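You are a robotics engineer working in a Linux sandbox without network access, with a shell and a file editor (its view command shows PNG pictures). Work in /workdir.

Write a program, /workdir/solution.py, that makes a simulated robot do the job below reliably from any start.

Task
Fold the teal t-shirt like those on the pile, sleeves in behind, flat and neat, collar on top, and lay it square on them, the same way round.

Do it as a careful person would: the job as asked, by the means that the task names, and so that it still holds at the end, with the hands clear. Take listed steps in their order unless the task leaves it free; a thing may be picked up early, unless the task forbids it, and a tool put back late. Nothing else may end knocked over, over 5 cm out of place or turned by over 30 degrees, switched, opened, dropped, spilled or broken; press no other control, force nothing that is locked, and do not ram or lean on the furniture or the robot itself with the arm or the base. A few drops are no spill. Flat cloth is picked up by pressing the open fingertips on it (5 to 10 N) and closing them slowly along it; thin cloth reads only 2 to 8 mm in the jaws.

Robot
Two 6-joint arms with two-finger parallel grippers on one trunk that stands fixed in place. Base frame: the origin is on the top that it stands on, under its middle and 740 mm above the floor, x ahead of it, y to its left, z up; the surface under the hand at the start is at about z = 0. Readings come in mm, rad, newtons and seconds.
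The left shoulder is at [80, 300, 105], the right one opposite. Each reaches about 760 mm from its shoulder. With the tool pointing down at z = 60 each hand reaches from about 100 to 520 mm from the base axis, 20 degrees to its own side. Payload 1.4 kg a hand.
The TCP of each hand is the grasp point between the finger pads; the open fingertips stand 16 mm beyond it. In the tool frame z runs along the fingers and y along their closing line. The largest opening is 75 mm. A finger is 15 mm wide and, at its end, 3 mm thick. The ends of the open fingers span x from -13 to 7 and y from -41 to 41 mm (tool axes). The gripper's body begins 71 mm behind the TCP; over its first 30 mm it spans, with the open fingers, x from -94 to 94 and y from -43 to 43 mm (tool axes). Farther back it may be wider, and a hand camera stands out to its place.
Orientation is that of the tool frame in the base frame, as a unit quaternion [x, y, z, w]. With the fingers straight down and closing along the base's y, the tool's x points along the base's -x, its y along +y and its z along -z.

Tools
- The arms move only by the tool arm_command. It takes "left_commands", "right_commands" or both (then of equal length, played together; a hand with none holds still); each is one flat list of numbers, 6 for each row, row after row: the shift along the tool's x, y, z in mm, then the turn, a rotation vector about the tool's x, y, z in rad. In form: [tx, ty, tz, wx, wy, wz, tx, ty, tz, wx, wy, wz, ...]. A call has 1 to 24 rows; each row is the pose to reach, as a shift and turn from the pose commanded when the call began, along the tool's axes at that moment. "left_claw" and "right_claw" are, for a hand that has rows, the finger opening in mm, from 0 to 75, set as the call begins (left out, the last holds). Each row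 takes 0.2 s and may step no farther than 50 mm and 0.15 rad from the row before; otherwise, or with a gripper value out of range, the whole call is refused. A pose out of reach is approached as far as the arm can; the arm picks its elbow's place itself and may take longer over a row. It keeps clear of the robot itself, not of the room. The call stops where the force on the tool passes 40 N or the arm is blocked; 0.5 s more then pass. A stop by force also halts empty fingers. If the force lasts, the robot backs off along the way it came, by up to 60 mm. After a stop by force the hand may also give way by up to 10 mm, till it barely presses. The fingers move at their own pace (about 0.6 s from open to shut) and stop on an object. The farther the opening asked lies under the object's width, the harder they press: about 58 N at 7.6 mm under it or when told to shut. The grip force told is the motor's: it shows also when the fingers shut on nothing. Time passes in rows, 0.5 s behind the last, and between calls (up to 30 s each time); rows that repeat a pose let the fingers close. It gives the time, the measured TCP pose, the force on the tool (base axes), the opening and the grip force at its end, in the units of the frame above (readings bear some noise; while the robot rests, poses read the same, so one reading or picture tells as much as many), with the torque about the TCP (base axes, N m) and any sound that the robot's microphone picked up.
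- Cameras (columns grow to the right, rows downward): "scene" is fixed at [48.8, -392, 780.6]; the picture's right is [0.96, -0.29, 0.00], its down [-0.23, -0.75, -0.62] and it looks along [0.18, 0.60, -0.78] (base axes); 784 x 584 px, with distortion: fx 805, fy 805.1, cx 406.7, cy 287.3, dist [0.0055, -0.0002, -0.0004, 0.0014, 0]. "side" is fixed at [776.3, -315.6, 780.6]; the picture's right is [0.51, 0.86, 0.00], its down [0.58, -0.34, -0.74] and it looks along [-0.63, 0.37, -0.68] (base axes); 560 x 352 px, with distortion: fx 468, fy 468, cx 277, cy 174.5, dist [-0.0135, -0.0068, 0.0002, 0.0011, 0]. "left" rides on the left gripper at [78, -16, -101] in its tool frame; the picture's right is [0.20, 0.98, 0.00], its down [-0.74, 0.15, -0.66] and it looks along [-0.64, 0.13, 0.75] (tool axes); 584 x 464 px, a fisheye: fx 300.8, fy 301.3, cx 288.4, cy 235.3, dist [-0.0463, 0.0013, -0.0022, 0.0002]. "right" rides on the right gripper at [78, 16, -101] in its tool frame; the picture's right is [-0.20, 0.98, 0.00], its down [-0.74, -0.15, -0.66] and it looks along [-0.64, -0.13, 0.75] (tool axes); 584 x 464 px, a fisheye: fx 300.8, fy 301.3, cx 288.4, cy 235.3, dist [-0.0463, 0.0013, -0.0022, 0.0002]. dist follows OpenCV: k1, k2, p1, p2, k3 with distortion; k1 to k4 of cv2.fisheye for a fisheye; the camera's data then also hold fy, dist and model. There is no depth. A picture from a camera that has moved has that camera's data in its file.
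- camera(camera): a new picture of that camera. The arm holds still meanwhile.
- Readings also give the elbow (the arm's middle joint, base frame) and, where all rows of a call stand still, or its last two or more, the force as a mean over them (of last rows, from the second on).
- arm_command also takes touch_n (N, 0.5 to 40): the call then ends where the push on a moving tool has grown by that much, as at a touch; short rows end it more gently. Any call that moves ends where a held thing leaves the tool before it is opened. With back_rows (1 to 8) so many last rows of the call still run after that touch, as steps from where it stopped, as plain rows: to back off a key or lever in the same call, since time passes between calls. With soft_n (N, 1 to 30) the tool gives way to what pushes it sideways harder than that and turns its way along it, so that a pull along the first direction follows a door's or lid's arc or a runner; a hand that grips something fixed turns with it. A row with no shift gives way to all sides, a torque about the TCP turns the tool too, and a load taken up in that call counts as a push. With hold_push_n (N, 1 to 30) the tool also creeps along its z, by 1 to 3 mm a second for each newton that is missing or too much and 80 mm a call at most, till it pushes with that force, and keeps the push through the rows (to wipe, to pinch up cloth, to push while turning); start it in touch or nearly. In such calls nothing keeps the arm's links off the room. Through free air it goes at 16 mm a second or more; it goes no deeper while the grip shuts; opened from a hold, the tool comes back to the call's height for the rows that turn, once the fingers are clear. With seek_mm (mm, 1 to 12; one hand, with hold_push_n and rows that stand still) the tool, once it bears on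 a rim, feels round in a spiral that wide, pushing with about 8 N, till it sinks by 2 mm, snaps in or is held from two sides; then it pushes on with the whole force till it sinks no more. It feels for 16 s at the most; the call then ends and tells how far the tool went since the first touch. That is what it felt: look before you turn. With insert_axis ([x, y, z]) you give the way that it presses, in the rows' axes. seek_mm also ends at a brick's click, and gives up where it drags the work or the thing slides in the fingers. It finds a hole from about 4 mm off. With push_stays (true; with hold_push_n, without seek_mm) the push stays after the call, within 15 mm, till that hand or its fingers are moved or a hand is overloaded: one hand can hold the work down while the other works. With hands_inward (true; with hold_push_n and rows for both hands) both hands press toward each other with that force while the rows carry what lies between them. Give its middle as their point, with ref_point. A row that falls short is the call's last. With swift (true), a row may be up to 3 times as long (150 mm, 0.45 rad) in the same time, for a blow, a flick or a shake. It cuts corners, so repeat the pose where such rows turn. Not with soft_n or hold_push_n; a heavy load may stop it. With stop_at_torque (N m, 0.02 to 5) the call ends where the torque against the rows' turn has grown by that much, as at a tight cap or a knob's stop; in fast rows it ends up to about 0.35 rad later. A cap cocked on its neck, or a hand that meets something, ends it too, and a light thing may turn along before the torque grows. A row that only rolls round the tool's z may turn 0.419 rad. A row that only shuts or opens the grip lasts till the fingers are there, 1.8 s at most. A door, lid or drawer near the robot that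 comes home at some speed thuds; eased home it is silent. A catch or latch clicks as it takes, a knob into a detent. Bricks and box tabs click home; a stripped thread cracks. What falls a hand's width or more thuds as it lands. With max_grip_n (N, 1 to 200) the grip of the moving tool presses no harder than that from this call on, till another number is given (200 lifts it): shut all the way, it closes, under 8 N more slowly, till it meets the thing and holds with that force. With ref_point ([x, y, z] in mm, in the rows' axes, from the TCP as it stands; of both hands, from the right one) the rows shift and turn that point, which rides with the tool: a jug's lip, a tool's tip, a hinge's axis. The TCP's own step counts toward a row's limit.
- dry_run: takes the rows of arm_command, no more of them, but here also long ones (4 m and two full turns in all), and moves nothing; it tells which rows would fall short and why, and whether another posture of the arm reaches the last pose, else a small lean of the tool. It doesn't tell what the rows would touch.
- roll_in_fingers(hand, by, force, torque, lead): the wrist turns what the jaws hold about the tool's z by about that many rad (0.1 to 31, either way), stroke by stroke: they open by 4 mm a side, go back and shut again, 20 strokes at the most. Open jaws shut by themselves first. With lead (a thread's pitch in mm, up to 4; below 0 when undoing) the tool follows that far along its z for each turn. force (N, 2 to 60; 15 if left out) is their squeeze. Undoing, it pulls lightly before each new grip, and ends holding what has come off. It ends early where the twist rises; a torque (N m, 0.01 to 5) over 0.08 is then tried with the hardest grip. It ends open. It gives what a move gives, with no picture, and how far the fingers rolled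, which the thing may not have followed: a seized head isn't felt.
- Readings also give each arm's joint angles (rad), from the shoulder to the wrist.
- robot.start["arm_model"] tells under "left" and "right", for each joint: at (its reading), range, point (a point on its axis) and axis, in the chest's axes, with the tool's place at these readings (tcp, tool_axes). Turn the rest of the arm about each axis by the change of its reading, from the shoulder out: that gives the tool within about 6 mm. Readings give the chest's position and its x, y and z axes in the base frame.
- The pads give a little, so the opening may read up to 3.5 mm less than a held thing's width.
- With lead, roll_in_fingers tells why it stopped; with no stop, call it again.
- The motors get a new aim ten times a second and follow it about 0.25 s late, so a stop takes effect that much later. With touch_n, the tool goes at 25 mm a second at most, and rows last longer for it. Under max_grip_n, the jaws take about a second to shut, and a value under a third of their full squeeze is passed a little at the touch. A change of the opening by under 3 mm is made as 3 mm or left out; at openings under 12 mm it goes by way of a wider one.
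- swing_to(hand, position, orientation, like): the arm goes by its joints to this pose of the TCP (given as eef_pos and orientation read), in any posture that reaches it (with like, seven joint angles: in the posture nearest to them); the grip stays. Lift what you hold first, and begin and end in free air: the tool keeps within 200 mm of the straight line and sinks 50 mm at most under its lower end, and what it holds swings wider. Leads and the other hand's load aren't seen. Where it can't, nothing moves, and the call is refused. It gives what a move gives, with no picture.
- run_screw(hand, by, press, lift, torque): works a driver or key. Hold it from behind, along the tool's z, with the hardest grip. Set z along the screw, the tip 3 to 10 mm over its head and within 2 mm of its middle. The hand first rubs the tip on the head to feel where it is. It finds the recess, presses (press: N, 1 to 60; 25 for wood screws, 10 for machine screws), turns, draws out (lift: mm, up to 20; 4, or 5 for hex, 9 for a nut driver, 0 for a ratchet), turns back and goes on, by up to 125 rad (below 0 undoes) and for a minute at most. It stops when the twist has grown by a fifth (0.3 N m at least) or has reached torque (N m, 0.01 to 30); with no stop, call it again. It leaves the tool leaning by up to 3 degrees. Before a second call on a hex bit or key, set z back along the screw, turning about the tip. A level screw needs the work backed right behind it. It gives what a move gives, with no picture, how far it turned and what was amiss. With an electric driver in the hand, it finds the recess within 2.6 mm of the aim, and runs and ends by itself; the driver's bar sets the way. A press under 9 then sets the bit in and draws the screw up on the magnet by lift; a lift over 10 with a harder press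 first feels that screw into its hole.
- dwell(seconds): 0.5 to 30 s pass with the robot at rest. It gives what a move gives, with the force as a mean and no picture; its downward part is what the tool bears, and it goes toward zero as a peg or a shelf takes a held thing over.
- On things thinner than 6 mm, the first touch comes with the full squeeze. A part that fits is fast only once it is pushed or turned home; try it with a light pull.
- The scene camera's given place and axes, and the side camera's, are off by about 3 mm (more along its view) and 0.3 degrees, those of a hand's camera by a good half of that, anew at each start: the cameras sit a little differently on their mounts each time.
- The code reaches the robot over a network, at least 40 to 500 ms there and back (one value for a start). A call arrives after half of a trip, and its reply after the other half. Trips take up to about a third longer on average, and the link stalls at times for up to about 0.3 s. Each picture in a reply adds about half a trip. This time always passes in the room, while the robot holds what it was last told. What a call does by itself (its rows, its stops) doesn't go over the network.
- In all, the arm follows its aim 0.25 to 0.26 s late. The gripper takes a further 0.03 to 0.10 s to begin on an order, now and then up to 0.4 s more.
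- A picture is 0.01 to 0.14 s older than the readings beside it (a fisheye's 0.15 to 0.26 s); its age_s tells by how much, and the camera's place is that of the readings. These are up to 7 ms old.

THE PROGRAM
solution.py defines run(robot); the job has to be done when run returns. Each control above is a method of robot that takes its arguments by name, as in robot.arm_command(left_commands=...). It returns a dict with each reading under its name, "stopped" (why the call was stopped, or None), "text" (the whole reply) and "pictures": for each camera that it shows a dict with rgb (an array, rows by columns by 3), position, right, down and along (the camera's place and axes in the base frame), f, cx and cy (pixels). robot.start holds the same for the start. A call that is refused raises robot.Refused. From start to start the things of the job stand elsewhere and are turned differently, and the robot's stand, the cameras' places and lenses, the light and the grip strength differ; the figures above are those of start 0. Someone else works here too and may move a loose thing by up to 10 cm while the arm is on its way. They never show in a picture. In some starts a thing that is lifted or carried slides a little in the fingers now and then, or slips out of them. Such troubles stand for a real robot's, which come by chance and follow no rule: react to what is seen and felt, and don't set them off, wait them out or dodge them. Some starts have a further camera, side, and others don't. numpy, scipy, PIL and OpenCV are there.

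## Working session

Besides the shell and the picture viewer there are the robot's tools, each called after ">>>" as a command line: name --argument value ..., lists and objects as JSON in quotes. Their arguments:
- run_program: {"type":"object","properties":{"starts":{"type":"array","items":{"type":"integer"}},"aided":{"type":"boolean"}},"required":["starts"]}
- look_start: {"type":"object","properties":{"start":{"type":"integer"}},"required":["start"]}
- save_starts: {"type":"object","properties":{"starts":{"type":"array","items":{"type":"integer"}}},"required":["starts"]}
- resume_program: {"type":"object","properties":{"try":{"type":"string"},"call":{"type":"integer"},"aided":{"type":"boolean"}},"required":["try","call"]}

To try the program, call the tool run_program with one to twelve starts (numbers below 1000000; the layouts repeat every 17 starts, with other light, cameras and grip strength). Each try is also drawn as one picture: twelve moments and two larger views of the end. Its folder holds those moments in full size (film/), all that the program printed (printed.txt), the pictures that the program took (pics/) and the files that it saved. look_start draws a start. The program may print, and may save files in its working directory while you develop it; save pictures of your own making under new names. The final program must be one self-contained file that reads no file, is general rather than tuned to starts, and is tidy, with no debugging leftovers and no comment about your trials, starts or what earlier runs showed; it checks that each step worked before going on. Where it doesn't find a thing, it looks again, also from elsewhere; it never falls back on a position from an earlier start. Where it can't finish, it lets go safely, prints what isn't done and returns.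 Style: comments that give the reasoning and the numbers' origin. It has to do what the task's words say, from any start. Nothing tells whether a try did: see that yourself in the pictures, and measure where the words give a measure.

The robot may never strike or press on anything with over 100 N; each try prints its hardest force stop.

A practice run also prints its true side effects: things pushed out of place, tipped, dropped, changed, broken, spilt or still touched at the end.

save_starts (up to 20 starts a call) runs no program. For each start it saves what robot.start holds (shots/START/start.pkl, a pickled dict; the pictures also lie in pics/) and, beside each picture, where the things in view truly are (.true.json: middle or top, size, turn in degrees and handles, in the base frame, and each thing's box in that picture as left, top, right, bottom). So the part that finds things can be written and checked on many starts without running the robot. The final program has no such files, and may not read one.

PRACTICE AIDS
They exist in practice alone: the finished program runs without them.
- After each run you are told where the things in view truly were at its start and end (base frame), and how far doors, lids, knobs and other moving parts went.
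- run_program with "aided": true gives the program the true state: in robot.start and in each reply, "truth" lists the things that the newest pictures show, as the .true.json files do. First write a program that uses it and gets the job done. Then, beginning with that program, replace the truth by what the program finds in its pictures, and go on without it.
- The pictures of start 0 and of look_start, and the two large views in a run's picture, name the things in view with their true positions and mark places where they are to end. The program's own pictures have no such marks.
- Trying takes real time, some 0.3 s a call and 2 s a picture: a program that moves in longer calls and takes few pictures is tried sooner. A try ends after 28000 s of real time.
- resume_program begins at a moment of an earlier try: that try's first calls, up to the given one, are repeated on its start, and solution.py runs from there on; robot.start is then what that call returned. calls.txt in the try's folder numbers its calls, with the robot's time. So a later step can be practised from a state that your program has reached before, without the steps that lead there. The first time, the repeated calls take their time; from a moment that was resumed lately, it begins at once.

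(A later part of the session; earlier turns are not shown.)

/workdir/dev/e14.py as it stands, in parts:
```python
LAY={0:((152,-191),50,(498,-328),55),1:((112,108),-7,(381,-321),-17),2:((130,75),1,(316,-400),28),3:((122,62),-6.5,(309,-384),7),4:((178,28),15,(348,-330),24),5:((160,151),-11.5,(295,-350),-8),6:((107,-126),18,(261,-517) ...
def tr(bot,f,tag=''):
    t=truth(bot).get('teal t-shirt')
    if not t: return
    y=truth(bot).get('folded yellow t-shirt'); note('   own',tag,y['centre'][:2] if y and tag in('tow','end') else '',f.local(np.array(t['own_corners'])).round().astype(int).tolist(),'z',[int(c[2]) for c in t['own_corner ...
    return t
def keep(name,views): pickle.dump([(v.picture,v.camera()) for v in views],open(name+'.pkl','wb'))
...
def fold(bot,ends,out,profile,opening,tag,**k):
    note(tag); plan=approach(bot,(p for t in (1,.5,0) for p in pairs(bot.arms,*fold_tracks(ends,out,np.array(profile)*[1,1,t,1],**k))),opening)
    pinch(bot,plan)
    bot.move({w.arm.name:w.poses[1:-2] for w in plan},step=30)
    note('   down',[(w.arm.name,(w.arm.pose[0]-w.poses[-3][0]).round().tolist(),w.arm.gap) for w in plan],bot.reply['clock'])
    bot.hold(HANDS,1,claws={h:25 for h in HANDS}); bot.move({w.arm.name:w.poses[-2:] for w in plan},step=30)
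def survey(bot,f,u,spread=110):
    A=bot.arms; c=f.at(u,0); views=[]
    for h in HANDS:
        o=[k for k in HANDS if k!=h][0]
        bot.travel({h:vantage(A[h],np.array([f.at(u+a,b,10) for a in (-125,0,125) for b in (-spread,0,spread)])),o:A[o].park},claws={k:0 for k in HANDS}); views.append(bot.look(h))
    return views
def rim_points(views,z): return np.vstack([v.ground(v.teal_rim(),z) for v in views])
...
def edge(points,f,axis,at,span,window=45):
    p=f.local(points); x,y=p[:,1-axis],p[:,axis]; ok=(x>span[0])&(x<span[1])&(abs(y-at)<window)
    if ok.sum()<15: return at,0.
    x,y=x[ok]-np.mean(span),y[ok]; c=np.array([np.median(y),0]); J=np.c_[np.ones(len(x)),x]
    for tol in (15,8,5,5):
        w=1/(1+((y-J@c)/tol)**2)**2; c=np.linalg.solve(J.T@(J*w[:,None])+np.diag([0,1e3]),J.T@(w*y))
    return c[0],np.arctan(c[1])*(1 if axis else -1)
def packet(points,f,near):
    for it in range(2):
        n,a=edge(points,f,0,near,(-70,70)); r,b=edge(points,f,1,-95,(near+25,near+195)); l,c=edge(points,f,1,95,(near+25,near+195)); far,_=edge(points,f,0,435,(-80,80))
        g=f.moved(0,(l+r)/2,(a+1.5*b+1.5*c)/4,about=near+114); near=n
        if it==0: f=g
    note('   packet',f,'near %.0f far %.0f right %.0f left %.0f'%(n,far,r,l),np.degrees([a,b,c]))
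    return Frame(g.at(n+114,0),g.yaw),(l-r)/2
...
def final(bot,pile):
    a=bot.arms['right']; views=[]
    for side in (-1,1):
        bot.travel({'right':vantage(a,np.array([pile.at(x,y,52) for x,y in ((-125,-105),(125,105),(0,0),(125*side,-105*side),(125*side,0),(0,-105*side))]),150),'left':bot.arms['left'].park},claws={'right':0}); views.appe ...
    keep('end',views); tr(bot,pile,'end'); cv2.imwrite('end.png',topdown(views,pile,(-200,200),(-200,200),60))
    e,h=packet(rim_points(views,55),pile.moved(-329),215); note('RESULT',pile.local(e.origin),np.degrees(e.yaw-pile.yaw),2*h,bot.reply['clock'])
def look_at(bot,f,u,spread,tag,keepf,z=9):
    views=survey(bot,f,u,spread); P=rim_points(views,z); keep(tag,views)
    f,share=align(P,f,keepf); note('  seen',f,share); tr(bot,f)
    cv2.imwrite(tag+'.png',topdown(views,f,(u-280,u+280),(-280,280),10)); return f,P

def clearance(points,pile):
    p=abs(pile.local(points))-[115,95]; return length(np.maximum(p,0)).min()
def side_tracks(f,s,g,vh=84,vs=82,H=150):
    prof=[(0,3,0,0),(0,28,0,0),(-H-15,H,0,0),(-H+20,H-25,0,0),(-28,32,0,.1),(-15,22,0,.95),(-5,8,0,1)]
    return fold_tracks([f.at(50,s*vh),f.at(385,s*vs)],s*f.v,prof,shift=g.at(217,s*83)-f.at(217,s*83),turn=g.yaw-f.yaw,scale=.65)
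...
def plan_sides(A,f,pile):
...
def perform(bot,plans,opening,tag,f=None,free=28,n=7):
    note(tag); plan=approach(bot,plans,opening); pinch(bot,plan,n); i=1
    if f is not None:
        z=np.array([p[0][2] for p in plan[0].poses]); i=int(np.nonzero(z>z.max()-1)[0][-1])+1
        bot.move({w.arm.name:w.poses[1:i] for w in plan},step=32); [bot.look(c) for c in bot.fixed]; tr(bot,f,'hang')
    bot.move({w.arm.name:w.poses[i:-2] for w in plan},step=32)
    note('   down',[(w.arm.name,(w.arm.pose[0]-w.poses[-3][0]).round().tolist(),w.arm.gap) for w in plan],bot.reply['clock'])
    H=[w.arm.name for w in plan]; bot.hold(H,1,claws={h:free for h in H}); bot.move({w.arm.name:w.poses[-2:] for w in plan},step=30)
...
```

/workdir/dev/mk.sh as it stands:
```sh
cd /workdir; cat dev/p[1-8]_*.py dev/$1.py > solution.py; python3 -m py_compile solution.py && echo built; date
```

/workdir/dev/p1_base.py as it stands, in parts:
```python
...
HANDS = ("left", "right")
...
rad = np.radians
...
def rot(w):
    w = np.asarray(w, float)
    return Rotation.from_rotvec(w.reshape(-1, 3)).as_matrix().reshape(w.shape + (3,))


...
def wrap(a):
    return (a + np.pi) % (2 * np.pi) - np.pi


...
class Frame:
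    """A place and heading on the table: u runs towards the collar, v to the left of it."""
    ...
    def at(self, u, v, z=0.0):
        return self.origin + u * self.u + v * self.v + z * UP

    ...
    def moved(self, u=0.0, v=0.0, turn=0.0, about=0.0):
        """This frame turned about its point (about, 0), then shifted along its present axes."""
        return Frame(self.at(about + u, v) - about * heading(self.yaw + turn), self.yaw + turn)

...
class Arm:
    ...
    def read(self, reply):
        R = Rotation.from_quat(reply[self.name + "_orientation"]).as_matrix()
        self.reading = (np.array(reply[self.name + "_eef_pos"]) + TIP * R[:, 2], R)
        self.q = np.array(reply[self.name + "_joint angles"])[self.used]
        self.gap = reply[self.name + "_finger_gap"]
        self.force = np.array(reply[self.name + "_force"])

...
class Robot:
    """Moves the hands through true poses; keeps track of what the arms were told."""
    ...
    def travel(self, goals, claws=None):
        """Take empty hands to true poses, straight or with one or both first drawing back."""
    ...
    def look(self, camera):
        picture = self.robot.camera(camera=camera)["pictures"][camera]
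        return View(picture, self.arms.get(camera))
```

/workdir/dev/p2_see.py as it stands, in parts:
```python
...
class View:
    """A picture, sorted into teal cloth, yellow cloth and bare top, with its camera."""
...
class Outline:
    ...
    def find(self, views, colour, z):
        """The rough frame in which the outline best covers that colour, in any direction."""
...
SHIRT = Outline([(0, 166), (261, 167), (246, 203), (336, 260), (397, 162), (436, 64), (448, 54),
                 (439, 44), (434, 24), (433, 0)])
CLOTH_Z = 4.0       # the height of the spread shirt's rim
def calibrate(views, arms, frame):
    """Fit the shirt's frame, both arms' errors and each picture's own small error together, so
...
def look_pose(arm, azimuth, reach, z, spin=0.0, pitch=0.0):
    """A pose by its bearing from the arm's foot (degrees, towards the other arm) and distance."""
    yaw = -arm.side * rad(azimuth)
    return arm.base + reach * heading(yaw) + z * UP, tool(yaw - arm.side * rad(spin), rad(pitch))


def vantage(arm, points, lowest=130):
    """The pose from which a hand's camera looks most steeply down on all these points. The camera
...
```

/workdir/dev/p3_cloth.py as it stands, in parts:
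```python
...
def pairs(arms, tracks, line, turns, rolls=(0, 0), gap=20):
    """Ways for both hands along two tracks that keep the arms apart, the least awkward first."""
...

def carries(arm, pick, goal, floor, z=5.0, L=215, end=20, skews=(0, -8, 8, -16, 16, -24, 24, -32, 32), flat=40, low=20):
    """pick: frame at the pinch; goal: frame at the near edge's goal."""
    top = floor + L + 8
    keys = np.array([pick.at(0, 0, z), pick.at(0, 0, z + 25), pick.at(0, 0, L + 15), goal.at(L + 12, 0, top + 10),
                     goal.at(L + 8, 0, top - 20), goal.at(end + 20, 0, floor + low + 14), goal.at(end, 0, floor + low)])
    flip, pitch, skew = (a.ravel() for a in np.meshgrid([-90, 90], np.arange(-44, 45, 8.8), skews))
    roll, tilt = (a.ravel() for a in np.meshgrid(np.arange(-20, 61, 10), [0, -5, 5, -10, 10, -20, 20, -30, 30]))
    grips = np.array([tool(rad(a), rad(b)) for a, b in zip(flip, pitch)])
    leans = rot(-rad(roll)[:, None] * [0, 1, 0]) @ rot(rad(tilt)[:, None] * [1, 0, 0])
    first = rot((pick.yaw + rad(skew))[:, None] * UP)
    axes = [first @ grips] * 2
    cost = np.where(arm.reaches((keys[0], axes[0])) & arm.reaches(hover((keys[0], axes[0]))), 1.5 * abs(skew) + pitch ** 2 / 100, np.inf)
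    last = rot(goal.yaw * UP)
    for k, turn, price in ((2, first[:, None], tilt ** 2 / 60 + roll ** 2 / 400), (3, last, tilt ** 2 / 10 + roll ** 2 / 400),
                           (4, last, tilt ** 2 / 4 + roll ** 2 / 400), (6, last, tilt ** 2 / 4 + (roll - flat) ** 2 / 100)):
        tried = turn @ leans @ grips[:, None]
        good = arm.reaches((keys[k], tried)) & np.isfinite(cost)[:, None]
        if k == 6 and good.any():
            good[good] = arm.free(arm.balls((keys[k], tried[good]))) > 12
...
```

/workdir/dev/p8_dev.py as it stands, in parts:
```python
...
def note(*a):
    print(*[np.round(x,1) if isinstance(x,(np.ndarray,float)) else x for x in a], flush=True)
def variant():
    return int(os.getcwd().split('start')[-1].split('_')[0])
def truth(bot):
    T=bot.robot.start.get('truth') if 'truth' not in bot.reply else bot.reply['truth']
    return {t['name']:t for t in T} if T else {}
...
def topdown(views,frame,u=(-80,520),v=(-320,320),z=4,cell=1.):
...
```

```bash
cd /workdir/dev && cat e14.py && cat off.py mock.py t11.py ms.py
```

```text
LAY={0:((152,-191),50,(498,-328),55),1:((112,108),-7,(381,-321),-17),2:((130,75),1,(316,-400),28),3:((122,62),-6.5,(309,-384),7),4:((178,28),15,(348,-330),24),5:((160,151),-11.5,(295,-350),-8),6:((107,-126),18,(261,-517),-26),7:((226,-108),57,(423,-302),74),8:((165,82),2,(352,-386),22),9:((156,14),18,(365,-392),-10),10:((108,-17),11.5,(287,-400),-28),11:((160,0),17,(299,-408),14),12:((151,-200),56,(421,-280),66),13:((161,-45),40,(475,-335),77),14:((174,164),-20,(318,-377),-8),15:((159,132),-19,(271,-352),25),16:((156,22),-12,(338,-437),5)}
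def tr(bot,f,tag=''):
    t=truth(bot).get('teal t-shirt')
    if not t: return
    y=truth(bot).get('folded yellow t-shirt'); note('   own',tag,y['centre'][:2] if y and tag in('tow','end') else '',f.local(np.array(t['own_corners'])).round().astype(int).tolist(),'z',[int(c[2]) for c in t['own_corners']],'neck',f.local(np.array(t['neck'])).round().astype(int),'top',t['top_z'],'open',t['lies_open'])
    return t
def keep(name,views): pickle.dump([(v.picture,v.camera()) for v in views],open(name+'.pkl','wb'))
def approach(bot,plans,opening):
    for n,plan in zip(range(6),plans):
        bot.travel({w.arm.name:hover(w.poses[0]) for w in plan},claws={w.arm.name:opening for w in plan})
        d=bot.robot.dry_run(**bot.commands({w.arm.name:[w.arm.for_motors(p) for p in w.poses[::len(w.poses)//24+1]] for w in plan}))
        note(' plan',[(w.arm.name,round(w.cost),w.poses[0][0].round().tolist(),round(np.degrees(bearing(-w.poses[0][1][:,0]))),round(np.degrees(np.arccos(min(1,-w.poses[0][1][2,2]))))) for w in plan],d['text'][:200])
        if 'fall short' not in d['text']: return plan
    raise GiveUp('no plan')
def pinch(bot,plan,n=7):
    P={w.arm.name:w.poses[0] for w in plan}
    rows=bot.rows({h:[raised(P[h],18),raised(P[h],7)] for h in P},20)
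    for h in P:
        goal=bot.arms[h].pressing(P[h],n); rows[h]+=[between(rows[h][-1],goal,t) for t in (.35,.7,1)]
    bot.play(rows); bot.hold(P,1,claws={h:0 for h in P})
    note('   shut',[(h,(bot.arms[h].pose[0]-P[h][0]).round().tolist(),bot.arms[h].gap,bot.arms[h].force[2]) for h in P])
def fold(bot,ends,out,profile,opening,tag,**k):
    note(tag); plan=approach(bot,(p for t in (1,.5,0) for p in pairs(bot.arms,*fold_tracks(ends,out,np.array(profile)*[1,1,t,1],**k))),opening)
    pinch(bot,plan)
    bot.move({w.arm.name:w.poses[1:-2] for w in plan},step=30)
    note('   down',[(w.arm.name,(w.arm.pose[0]-w.poses[-3][0]).round().tolist(),w.arm.gap) for w in plan],bot.reply['clock'])
    bot.hold(HANDS,1,claws={h:25 for h in HANDS}); bot.move({w.arm.name:w.poses[-2:] for w in plan},step=30)
def survey(bot,f,u,spread=110):
    A=bot.arms; c=f.at(u,0); views=[]
    for h in HANDS:
        o=[k for k in HANDS if k!=h][0]
        bot.travel({h:vantage(A[h],np.array([f.at(u+a,b,10) for a in (-125,0,125) for b in (-spread,0,spread)])),o:A[o].park},claws={k:0 for k in HANDS}); views.append(bot.look(h))
    return views
def rim_points(views,z): return np.vstack([v.ground(v.teal_rim(),z) for v in views])
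def align(points,frame,keep):
    for tol in (20,15,10,7,5,5):
        p=frame.local(points); p=p[keep(*p.T)]; miss,n,d=SHIRT.offsets(p); w=1/(1+(d/tol)**2)**2
        J=np.c_[n,(p[:,0]-330)*n[:,1]-p[:,1]*n[:,0]]
        s=np.linalg.solve(J.T@(J*w[:,None])+np.diag([1,1,1e4]),J.T@(w*miss)); frame=frame.moved(*s,about=330)
    return frame,float(np.mean(d<8))
def edge(points,f,axis,at,span,window=45):
    p=f.local(points); x,y=p[:,1-axis],p[:,axis]; ok=(x>span[0])&(x<span[1])&(abs(y-at)<window)
    if ok.sum()<15: return at,0.
    x,y=x[ok]-np.mean(span),y[ok]; c=np.array([np.median(y),0]); J=np.c_[np.ones(len(x)),x]
    for tol in (15,8,5,5):
        w=1/(1+((y-J@c)/tol)**2)**2; c=np.linalg.solve(J.T@(J*w[:,None])+np.diag([0,1e3]),J.T@(w*y))
    return c[0],np.arctan(c[1])*(1 if axis else -1)
def packet(points,f,near):
    for it in range(2):
        n,a=edge(points,f,0,near,(-70,70)); r,b=edge(points,f,1,-95,(near+25,near+195)); l,c=edge(points,f,1,95,(near+25,near+195)); far,_=edge(points,f,0,435,(-80,80))
        g=f.moved(0,(l+r)/2,(a+1.5*b+1.5*c)/4,about=near+114); near=n
        if it==0: f=g
    note('   packet',f,'near %.0f far %.0f right %.0f left %.0f'%(n,far,r,l),np.degrees([a,b,c]))
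    return Frame(g.at(n+114,0),g.yaw),(l-r)/2
def under_old(z,H,inward,end,z0,tilt,back=None):
    back=inward if back is None else back
    return [(0,z,0,0),(0,28,0,0),(-inward,H,0,0),(-back,H,0,1),(-back+35,H-25,0,1),(end-15,z0+15,tilt*.9,1),(end,z0,tilt,1)]
def final(bot,pile):
    a=bot.arms['right']; views=[]
    for side in (-1,1):
        bot.travel({'right':vantage(a,np.array([pile.at(x,y,52) for x,y in ((-125,-105),(125,105),(0,0),(125*side,-105*side),(125*side,0),(0,-105*side))]),150),'left':bot.arms['left'].park},claws={'right':0}); views.append(bot.look('right'))
    keep('end',views); tr(bot,pile,'end'); cv2.imwrite('end.png',topdown(views,pile,(-200,200),(-200,200),60))
    e,h=packet(rim_points(views,55),pile.moved(-329),215); note('RESULT',pile.local(e.origin),np.degrees(e.yaw-pile.yaw),2*h,bot.reply['clock'])
def look_at(bot,f,u,spread,tag,keepf,z=9):
    views=survey(bot,f,u,spread); P=rim_points(views,z); keep(tag,views)
    f,share=align(P,f,keepf); note('  seen',f,share); tr(bot,f)
    cv2.imwrite(tag+'.png',topdown(views,f,(u-280,u+280),(-280,280),10)); return f,P

def clearance(points,pile):
    p=abs(pile.local(points))-[115,95]; return length(np.maximum(p,0)).min()
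def side_tracks(f,s,g,vh=84,vs=82,H=150):
    prof=[(0,3,0,0),(0,28,0,0),(-H-15,H,0,0),(-H+20,H-25,0,0),(-28,32,0,.1),(-15,22,0,.95),(-5,8,0,1)]
    return fold_tracks([f.at(50,s*vh),f.at(385,s*vs)],s*f.v,prof,shift=g.at(217,s*83)-f.at(217,s*83),turn=g.yaw-f.yaw,scale=.65)
def cost(plan): return sum(w.cost for w in plan) if plan else np.inf
def plan_sides(A,f,pile):
    best=(np.inf,)
    for s in (-1,1):
        for d,t in ((0,0),(40,0),(80,0),(120,0),(160,0),(40,10),(80,10),(120,10)):
            g=f.moved(0,s*d,rad(t),about=217); c=.15*d+t+5*(s>0)
            if clearance(np.array([g.at(u,s*90) for u in range(0,440,40)]),pile)<50 or c>best[0]: continue
            c+=cost(next(pairs(A,*side_tracks(g,-s,g),gap=35),None))
            if c<best[0]: c+=cost(next(pairs(A,*side_tracks(f,s,g),gap=35),None))
            if c<best[0]: best=c,s,g,d,t
    note('sides',best); return best[1:3]
def hang_tracks(a,b,offsets,z,floor,depth,L=225,end=24,low=18):
    """a: frame at the grip line; b: frame at the near edge's goal"""
    turn=wrap(b.yaw-a.yaw); Z=floor+L+12
    up=[(0,z),(0,z+25),(0,L+12)] if depth is None else [(0,z),(0,z+25),(30,130),(90,L-5),(90,Z)]
    C=[np.r_[a.at(u,0,h),0] for u,h in up]+[np.r_[b.at(u,0,floor+h),turn] for u,h in ((L+8,L+12),(L+4,L-15),(end+18,low+12),(end,low))]
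    W=dense(C,30); W=np.vstack([W,W[-1]+[0,0,20,0],W[-1]+[0,0,55,0]])
    return [W[:,:3]+v*heading(a.yaw+W[:,3]+np.pi/2) for v in offsets],W[:,3:]*UP
def carry_ways(A,g,pile,depth=20,roll=12,z=10):
    (T,),turns=hang_tracks(g.moved(depth),pile.moved(-114),[0],z,42,depth if depth else None)
    return [[w] for w in ways(A['right'],T,g.yaw-np.pi/2,turns,rad(roll))]
def half_pairs(A,f,g,k,half):
    if k==0:
        T,turns=hang_tracks(f.moved(218),g,[half-16,16-half],5,0,None,L=228,end=25,low=22); return pairs(A,T,f.yaw,turns,(-rad(10),rad(10)),gap=30)
    T,turns=hang_tracks(f.moved(203),g,[half-20,20-half],5,0,None,L=222,end=15,low=14); return pairs(A,T,f.yaw+np.pi/2,turns,gap=22)
def plan_half(A,f,pile,k,half):
    C=[]
    for x in (215,255,295):
        for y in (-120,-80,-40,0):
            for yaw in (0,12,24,36,50):
                g=Frame((x,y),rad(yaw))
                if clearance(np.array([g.at(u,-95) for u in range(0,240,40)]),pile)<45: continue
                w=carry_ways(A,g,pile); C.append((cost(w[0] if w else None)+.25*abs(np.degrees(wrap(g.yaw-f.yaw)))+.03*length(g.at(220,0)-f.at(218,0)),len(C),g))
    best=(np.inf,)
    for c,_,g in sorted(C)[:20]:
        c+=cost(next(half_pairs(A,f,g,k,half),None))
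        if c<best[0]: best=c,g
    note('stage',best); return best[1]
def perform(bot,plans,opening,tag,f=None,free=28,n=7):
    note(tag); plan=approach(bot,plans,opening); pinch(bot,plan,n); i=1
    if f is not None:
        z=np.array([p[0][2] for p in plan[0].poses]); i=int(np.nonzero(z>z.max()-1)[0][-1])+1
        bot.move({w.arm.name:w.poses[1:i] for w in plan},step=32); [bot.look(c) for c in bot.fixed]; tr(bot,f,'hang')
    bot.move({w.arm.name:w.poses[i:-2] for w in plan},step=32)
    note('   down',[(w.arm.name,(w.arm.pose[0]-w.poses[-3][0]).round().tolist(),w.arm.gap) for w in plan],bot.reply['clock'])
    H=[w.arm.name for w in plan]; bot.hold(H,1,claws={h:free for h in H}); bot.move({w.arm.name:w.poses[-2:] for w in plan},step=30)
def run(robot):
    n=variant(); k=n//17%3; L=LAY[n%17]; pile=Frame(L[2],rad(L[3]))
    import sys; sys.stdout=open('log.txt','w'); note('variant',k)
    bot=Robot(robot); A=bot.arms
    views=[View(robot.start['pictures'][c],A.get(c)) for c in robot.start['pictures']]
    for a in [(15,330,125,35),(55,170,130,-35),(30,400,100,10,20)]:
        bot.travel({h:look_pose(A[h],*a) for h in HANDS},claws={h:0 for h in HANDS}); views+=[bot.look(h) for h in HANDS]
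    f,sc=SHIRT.find(views,'teal',CLOTH_Z); f,sh=calibrate(views,A,f); note(f,bot.reply['clock'])
    pickle.dump({h:A[h].error for h in HANDS},open('err.pkl','wb')); keep('first',views)
    try:
        s,g=plan_sides(A,f,pile); v=(84,82) if k<2 else (80,76)
        perform(bot,pairs(A,*side_tracks(f,s,g,*v),gap=33),40,'side')
        f,P=look_at(bot,g,220,100,'a0',lambda u,v:s*v<50,6); note('  edge',edge(P,f,1,s*88,(40,400)))
        perform(bot,pairs(A,*side_tracks(f,-s,f,*v),gap=30),40,'side')
        f,P=look_at(bot,f,220,100,'a1',lambda u,v:abs(v)<55,6)
        l,a=edge(P,f,1,88,(40,400)); r,b=edge(P,f,1,-88,(40,400)); f=f.moved(0,(l+r)/2,(a+b)/2,about=220); note('  edges',l,r,np.degrees([a,b]),f)
        pickle.dump((f.origin,f.yaw,(l-r)/2),open('f.pkl','wb'))
        if k==2:
            bot.travel({'left':A['left'].park}); perform(bot,carry_ways(A,f.moved(203),pile,0,0,5),70,'single',pile,n=8)
        else:
            g=plan_half(A,f,pile,k,(l-r)/2); perform(bot,half_pairs(A,f,g,k,(l-r)/2),50 if k==0 else 60,'half',g,35 if k==0 else 28)
            f=g.moved(-205); views=survey(bot,f,320); keep('half',views); tr(bot,f,'half'); cv2.imwrite('half.png',topdown(views,f,(120,520),(-200,200),15))
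            g,half=packet(rim_points(views,12),f,205); pickle.dump((g.origin,g.yaw,half),open('g.pkl','wb'))
            bot.travel({'left':A['left'].park}); perform(bot,carry_ways(A,g.moved(-114),pile),60,'carry',pile,n=8)
        final(bot,pile)
    except GiveUp as e: note('gave up',e)
# offline helper: loads the library and a saved start
import pickle,glob,sys,numpy as np,time
G={}
def lib():
    src=''.join(open(f).read() for f in sorted(glob.glob('/workdir/dev/p[1-8]_*.py')))
    exec(compile(src,'lib','exec'),G); return G
class Fake:
    def __init__(s,n): s.start=pickle.load(open(f'/workdir/shots/{n}/start.pkl','rb'))
LAY={0:((152,-191),50,(498,-328),55),1:((112,108),-7,(381,-321),-17),2:((130,75),1,(316,-400),28),3:((122,62),-6.5,(309,-384),7),4:((178,28),15,(348,-330),24),5:((160,151),-11.5,(295,-350),-8),6:((107,-126),18,(261,-517),-26),7:((226,-108),57,(423,-302),74),8:((165,82),2,(352,-386),22),9:((156,14),18,(365,-392),-10),10:((108,-17),11.5,(287,-400),-28),11:((160,0),17,(299,-408),14),12:((151,-200),56,(421,-280),66),13:((161,-45),40,(475,-335),77),14:((174,164),-20,(318,-377),-8),15:((159,132),-19,(271,-352),25),16:((156,22),-12,(338,-437),5)}
# kinematic stand-in for the robot: plays a solution without physics, to catch errors and reach problems
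import sys,os,pickle,numpy as np,json
from scipy.spatial.transform import Rotation as Ro
class Mock:
    class Refused(Exception): pass
    def __init__(s,n,G):
        s.start=pickle.load(open(f'/workdir/shots/{n%17}/start.pkl','rb')); s.G=G; s.clock=0; s.n=0
        s.arms={h:G['Arm'](h,s.start) for h in ('left','right')}; s.st={k:v for k,v in s.start.items() if k not in('pictures','arm_model')}
    def arm_command(s,**k):
        text=''; n=0
        for h,a in s.arms.items():
            rows=k.get(h+'_commands')
            if not rows: continue
            rows=np.reshape(rows,(-1,6)); assert 1<=len(rows)<=24; n=len(rows)
            d=np.diff(np.vstack([np.zeros(6),rows]),axis=0)
            assert np.linalg.norm(d[:,:3],axis=1).max()<=50,('step',h,np.linalg.norm(d[:,:3],axis=1).max())
            Rs=[np.eye(3)]+[Ro.from_rotvec(r[3:]).as_matrix() for r in rows]
            assert max(np.linalg.norm(Ro.from_matrix(x.T@y).as_rotvec()) for x,y in zip(Rs,Rs[1:]))<=.15,('turn',h)
            p=np.array(s.st[h+'_eef_pos']); R=Ro.from_quat(s.st[h+'_orientation']).as_matrix(); q=a.q
            for r,Q in zip(rows,Rs[1:]):
                P=p+R@r[:3]; Q=R@Q; q=a.solve((P+16*Q[:,2],Q)); miss=np.linalg.norm(a.forward(np.clip(q,a.limits[:,0],a.limits[:,1]))[0]-P-16*Q[:,2])
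                if miss>3: print('MOCK: out of reach',h,P.round(),round(float(miss)),np.degrees(q).round(),[f.name+str(f.lineno) for f in __import__('traceback').extract_stack()[1:-1]],file=sys.stderr); break
            s.st[h+'_eef_pos']=list(P); s.st[h+'_orientation']=list(Ro.from_matrix(Q).as_quat()); full=np.zeros(7); full[a.used]=q; s.st[h+'_joint angles']=list(full)
            if h+'_claw' in k: s.st[h+'_finger_gap']=k[h+'_claw'] or 4.0
            a.read(s.st)
        s.clock+=n*.2+.7; s.n+=1
        return dict(s.st,stopped=None,text=text,clock=s.clock)
    def camera(s,camera): s.clock+=.1; return dict(pictures={camera:s.start['pictures'][camera]})
    def dry_run(s,**k): return dict(text='',stopped=None)
def patch(G,n):
    from off import LAY
    L=LAY[n%17]; f=G['Frame'](L[0],np.radians(L[1]))
    G['calibrate']=lambda *a:(f,[]); G['SHIRT'].find=lambda *a:(f,1); G['truth']=lambda b:{}
    G['align']=lambda p,f,k:(f,1.); G['edge']=lambda p,f,axis,at,*a,**k:(at,0.)
if __name__=='__main__':
    src=open('/workdir/solution.py').read()
    for n in map(int,sys.argv[1:]):
        os.makedirs(f'/tmp/m_start{n}',exist_ok=True); os.chdir(f'/tmp/m_start{n}')
        G={}; exec(compile(src,'solution.py','exec'),G); m=Mock(n,G); patch(G,n); G['run'](m); sys.stdout.flush(); sys.stdout=sys.__stdout__
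        print(n,'clock',round(m.clock),'calls',m.n,[l for l in open('log.txt') if 'gave' in l] if os.path.exists('log.txt') else '')
from off import *
globals().update(lib())
S={0:(121,-165,50),1:(97,-11,-7),2:(135,-3,11),3:(117,22,-6.5),4:(201,-46,25),5:(128,-6,-11.5),6:(70,-12,18),7:(226,-108,57),8:(172,-35,12),9:(156,14,18),10:(108,-17,11.5),11:(160,0,17),12:(151,-200,56),13:(161,-45,40),14:(133,51,-20),15:(120,19,-19),16:(148,-17,-12)}
for n in range(17):
    bot=Robot(Fake(n)); A=bot.arms; L=LAY[n]; pile=Frame(L[2],rad(L[3])); f=Frame(S[n][:2],rad(S[n][2])); t=time.time()
    w=next(carries(A['right'],f.moved(203),pile.moved(-114),42),None)
    print(n,S[n][2],L[3],w and (round(w.cost),{k:(int(v) if k!='rt' else v) for k,v in w.info.items()}),round(time.time()-t,2))
# contact sheet of one file from every start of a run: ms.py RUN cols width file [file...]
import sys,cv2,glob,os,numpy as np
sys.path.insert(0,'/workdir/dev')
from sheet import sheet
run=sys.argv[1]; cols=int(sys.argv[2]); w=int(sys.argv[3])
ds=sorted(glob.glob(f'/workdir/runs/{run}_start*'),key=lambda d:int(d.split('start')[-1].split('_')[0]))
only=os.environ.get('S'); 
if only: ds=[d for d in ds if d.split('start')[-1] in only.split(',')]
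items=[]
for d in ds:
    for p in sys.argv[4:]:
        idx=-1
        if '@' in p: p,idx=p.split('@'); idx=int(idx)
        fs=sorted(glob.glob(f'{d}/{p}'))
        try: im=cv2.imread(fs[idx]); nm=os.path.basename(fs[idx])[:-4]
        except IndexError: im=None
        if im is None: continue
        c=os.environ.get('C')
        if c: x0,y0,x1,y1=map(int,c.split(',')); im=im[y0:y1,x0:x1]
        items.append((d.split('start')[-1]+' '+nm,im))
cv2.imwrite('/workdir/dev/v.png',sheet(items,cols,w))
```

```bash
cd /workdir/dev && python3 - <<'E'
s=open('p3_cloth.py').read()
s=s.replace("flat=40, low=20):","flat=40, low=20, peel=0, slope=0):")
s=s.replace("pick.at(0, 0, L + 15), goal","pick.at(peel, 0, L + 15), goal")
s=s.replace("axes = [first @ grips] * 2","axes = [first @ rot([0, -rad(slope), 0]) @ grips] * 2")
open('p3_cloth.py','w').write(s)
e=open('e14.py').read()
head=e[:e.index('def hang_tracks')]
head=head.replace(head[head.index('def fold(bot'):head.index('def survey')],'').replace(head[head.index('def under_old'):head.index('def final')],'')
perf=e[e.index('def perform'):e.index('def run(')]
new='''
def edge_carries(arm,g,goal,floor=0): return carries(arm,g.moved(20),goal,42,z=floor+10,peel=90,slope=12,skews=(0,-6,6,-12,12))
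def plan_stage(A,f,pile):
    C=[]
    for x in (215,255,295):
        for y in (-120,-80,-40):
            for yaw in (12,24,36,50):
                g=Frame((x,y),rad(yaw))
                if clearance(np.array([g.at(u,-95) for u in range(0,240,40)]),pile)<45: continue
                w=next(edge_carries(A['right'],g,pile.moved(-114)),None)
                if w: C.append((w.cost+.1*abs(np.degrees(wrap(g.yaw-f.yaw))),len(C),g))
    best=(np.inf,)
    for c,_,g in sorted(C)[:8]:
        w=next(carries(A['right'],f.moved(203),g,0),None)
        if w and c+w.cost<best[0]: best=c+w.cost,g
    note('stage',best); return best[1]
def pile_views(bot,pile,z):
    a=bot.arms['right']; views=[]
    for side in (-1,1):
        bot.travel({'right':vantage(a,np.array([pile.at(x,y,z) for x,y in ((-125,-105),(125,105),(0,0),(125*side,-105*side),(125*side,0),(0,-105*side))]),150),'left':bot.arms['left'].park},claws={'right':0}); views.append(bot.look('right'))
    return views
def one(ws):
    for w in ws: note(w.info); yield [w]
def run(robot):
    n=variant(); k=n//17%2; L=LAY[n%17]; pile=Frame(L[2],rad(L[3]))
    import sys; sys.stdout=open('log.txt','w'); note('variant',k)
    bot=Robot(robot); A=bot.arms
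    views=[View(robot.start['pictures'][c],A.get(c)) for c in robot.start['pictures']]
    for a in [(15,330,125,35),(55,170,130,-35),(30,400,100,10,20)]:
        bot.travel({h:look_pose(A[h],*a) for h in HANDS},claws={h:0 for h in HANDS}); views+=[bot.look(h) for h in HANDS]
    f,sc=SHIRT.find(views,'teal',CLOTH_Z); f,sh=calibrate(views,A,f); note(f,bot.reply['clock'])
    pickle.dump({h:A[h].error for h in HANDS},open('err.pkl','wb')); keep('first',views)
    try:
        s,g=plan_sides(A,f,pile); v=[(91,91),(86,94)][k]
        perform(bot,pairs(A,*side_tracks(f,s,g,*v),gap=33),40,'side')
        f,P=look_at(bot,g,220,100,'a0',lambda u,v:s*v<50,6); note('  edge',edge(P,f,1,s*88,(40,400)))
        perform(bot,pairs(A,*side_tracks(f,-s,f,*v),gap=30),40,'side')
        keep('pile',pile_views(bot,pile,42)); pickle.dump(truth(bot),open('pile_truth.pkl','wb'))
        f,P=look_at(bot,f,220,100,'a1',lambda u,v:abs(v)<55,6); pickle.dump(truth(bot),open('a1_truth.pkl','wb'))
        l,a=edge(P,f,1,88,(40,400)); r,b=edge(P,f,1,-88,(40,400)); f=f.moved(0,(l+r)/2,(a+b)/2,about=220); note('  edges',l,r,np.degrees([a,b]),f)
        pickle.dump((f.origin,f.yaw,(l-r)/2),open('f.pkl','wb'))
        bot.travel({'left':A['left'].park})
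        if next(carries(A['right'],f.moved(203),pile.moved(-114),42),None):
            perform(bot,one(carries(A['right'],f.moved(203),pile.moved(-114),42)),70,'single',pile,n=8)
        else:
            g=plan_stage(A,f,pile); perform(bot,one(carries(A['right'],f.moved(203),g,0)),70,'half',g,n=8)
            f=g.moved(-205); views=survey(bot,f,320); keep('half',views); tr(bot,f,'half'); cv2.imwrite('half.png',topdown(views,f,(120,520),(-200,200),15))
            g,half=packet(rim_points(views,12),f,205); pickle.dump((g.origin,g.yaw,half),open('g.pkl','wb'))
            bot.travel({'left':A['left'].park}); perform(bot,one(edge_carries(A['right'],g.moved(-114),pile.moved(-114))),60,'carry',pile,n=8)
        final(bot,pile)
    except GiveUp as e: note('gave up',e)
'''
open('e15.py','w').write(head+perf+new)
E
sh mk.sh e15 && time python3 mock.py 204 234 223 207 220 229 215 208 230 222 211 219 && cat /tmp/m_start219/log.txt; for n in 204 234 223 207 220 229 215 208 230 222 211 219; do echo $n $((n%17)) $((n/17%2)) $(grep flip /tmp/m_start$n/log.txt | sed 's/np.int64//g;s/np.float64//g'); done
```

```text
built
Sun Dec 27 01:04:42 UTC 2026
204 clock 77 calls 31 []
234 clock 76 calls 31 []
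223 clock 80 calls 32 []
207 clock 73 calls 31 []
220 clock 73 calls 31 []
229 clock 76 calls 31 []
215 clock 78 calls 31 []
208 clock 75 calls 32 []
230 clock 77 calls 32 []
222 clock 77 calls 32 []
211 clock 66 calls 31 []
219 clock 97 calls 41 []
variant 0
(159, 132, -19.0 deg) 6.3
sides (np.float64(66.99671619848554), -1, (120, 19, -19.0 deg), 120, 0)
side
 plan [('left', 3, [177.0, 30.0, 3.0], -19, 0), ('right', 20, [493.0, -79.0, 3.0], -19, 20)] 
   shut [('left', [-0.0, 8.0, -11.0], 4.0, np.float64(-0.3)), ('right', [-13.0, -5.0, -27.0], 4.0, np.float64(-0.7))]
   down [('left', [-0.0, 0.0, -0.0], 4.0), ('right', [-0.0, -0.0, -0.0], 4.0)] 16.7
  seen (120, 19, -19.0 deg) 1.0
  edge (-88, 0.0)
side
 plan [('left', 2, [197.0, 88.0, 3.0], -19, 0), ('right', 28, [514.0, -21.0, 3.0], -19, 36)] 
   shut [('left', [-1.0, 7.0, -9.0], 4.0, np.float64(-0.3)), ('right', [-16.0, -4.0, -35.0], 4.0, np.float64(-0.7))]
   down [('left', [-0.0, 0.0, -0.0], 4.0), ('right', [0.0, 0.0, -0.0], 4.0)] 36.7
  seen (120, 19, -19.0 deg) 1.0
  edges 88 -88 [0. 0.] (120, 19, -19.0 deg)
stage (np.float64(43.46546666666666), (215, -120, 36.0 deg))
half
{'flip': np.int64(90), 'pitch': 9, 'skew': np.int64(0), 'lean': 0, 'rt': [(-30, 5), (-30, 0), (-20, 0), (-40, 0)]}
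 plan [('right', 7, [312.0, -48.0, 5.0], 71, 9)] 
   shut [('right', [-9.0, -8.0, -17.0], 4.0, np.float64(-0.7))]
   down [('right', [-0.0, -0.0, -0.0], 4.0)] 64.1
   packet (49, -240, 36.0 deg) near 205 far 435 right -95 left 95 [0. 0. 0.]
carry
{'flip': np.int64(-90), 'pitch': 9, 'skew': np.int64(0), 'lean': 0, 'rt': [(-20, 0), (-30, 0), (-30, 0), (10, 0)]}
 plan [('right', 31, [231.0, -108.0, 10.0], -56, 15)] 
   shut [('right', [-10.0, -13.0, -15.0], 4.0, np.float64(-0.7))]
   down [('right', [0.0, -0.0, -0.0], 4.0)] 91.9
   packet (-27, -491, 25.0 deg) near 215 far 435 right -95 left 95 [0. 0. 0.]
RESULT [0. 0.] 0.0 190.0 97.4
204 0 0 {'flip': (-90), 'pitch': 9, 'skew': (0), 'lean': 0, 'rt': [(-20, 0), (-60, 0), (-50, 0), (-40, 0)]}
234 13 1 {'flip': (-90), 'pitch': 26, 'skew': (24), 'lean': 0, 'rt': [(-30, 0), (-40, 0), (-30, 0), (-40, 0)]}
223 2 1 {'flip': (-90), 'pitch': 0, 'skew': (16), 'lean': 0, 'rt': [(-20, 5), (-40, 0), (-30, 0), (-40, 0)]}
207 3 0 {'flip': (-90), 'pitch': -9, 'skew': (24), 'lean': 0, 'rt': [(-20, 5), (-40, 0), (-30, 0), (-20, 0)]}
220 16 0 {'flip': (-90), 'pitch': 0, 'skew': (24), 'lean': 0, 'rt': [(-20, 5), (-40, 0), (-30, 0), (-40, 0)]}
229 8 1 {'flip': (-90), 'pitch': 0, 'skew': (8), 'lean': 0, 'rt': [(-20, 5), (-40, 0), (-30, 0), (-40, 0)]}
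215 11 0 {'flip': (-90), 'pitch': -9, 'skew': (8), 'lean': 0, 'rt': [(-20, 0), (-40, 0), (-40, 0), (-20, 0)]}
208 4 0 {'flip': (-90), 'pitch': -9, 'skew': (0), 'lean': 0, 'rt': [(-20, 5), (-40, 0), (-30, 0), (-30, 0)]}
230 9 1 {'flip': (-90), 'pitch': -26, 'skew': (0), 'lean': 0, 'rt': [(-10, 5), (-40, 0), (-30, 0), (-40, 0)]}
222 1 1 {'flip': (90), 'pitch': 9, 'skew': (0), 'lean': 0, 'rt': [(-20, 5), (-30, 0), (-30, 0), (-40, 0)]}
211 7 0 {'flip': (-90), 'pitch': 18, 'skew': (0), 'lean': 0, 'rt': [(-30, 0), (-40, 0), (-30, 0), (-40, 0)]}
219 15 0 {'flip': (90), 'pitch': 9, 'skew': (0), 'lean': 0, 'rt': [(-30, 5), (-30, 0), (-20, 0), (-40, 0)]} {'flip': (-90), 'pitch': 9, 'skew': (0), 'lean': 0, 'rt': [(-20, 0), (-30, 0), (-30, 0), (10, 0)]}
real	1m50.553s
user	1m45.788s
sys	0m4.436s
```

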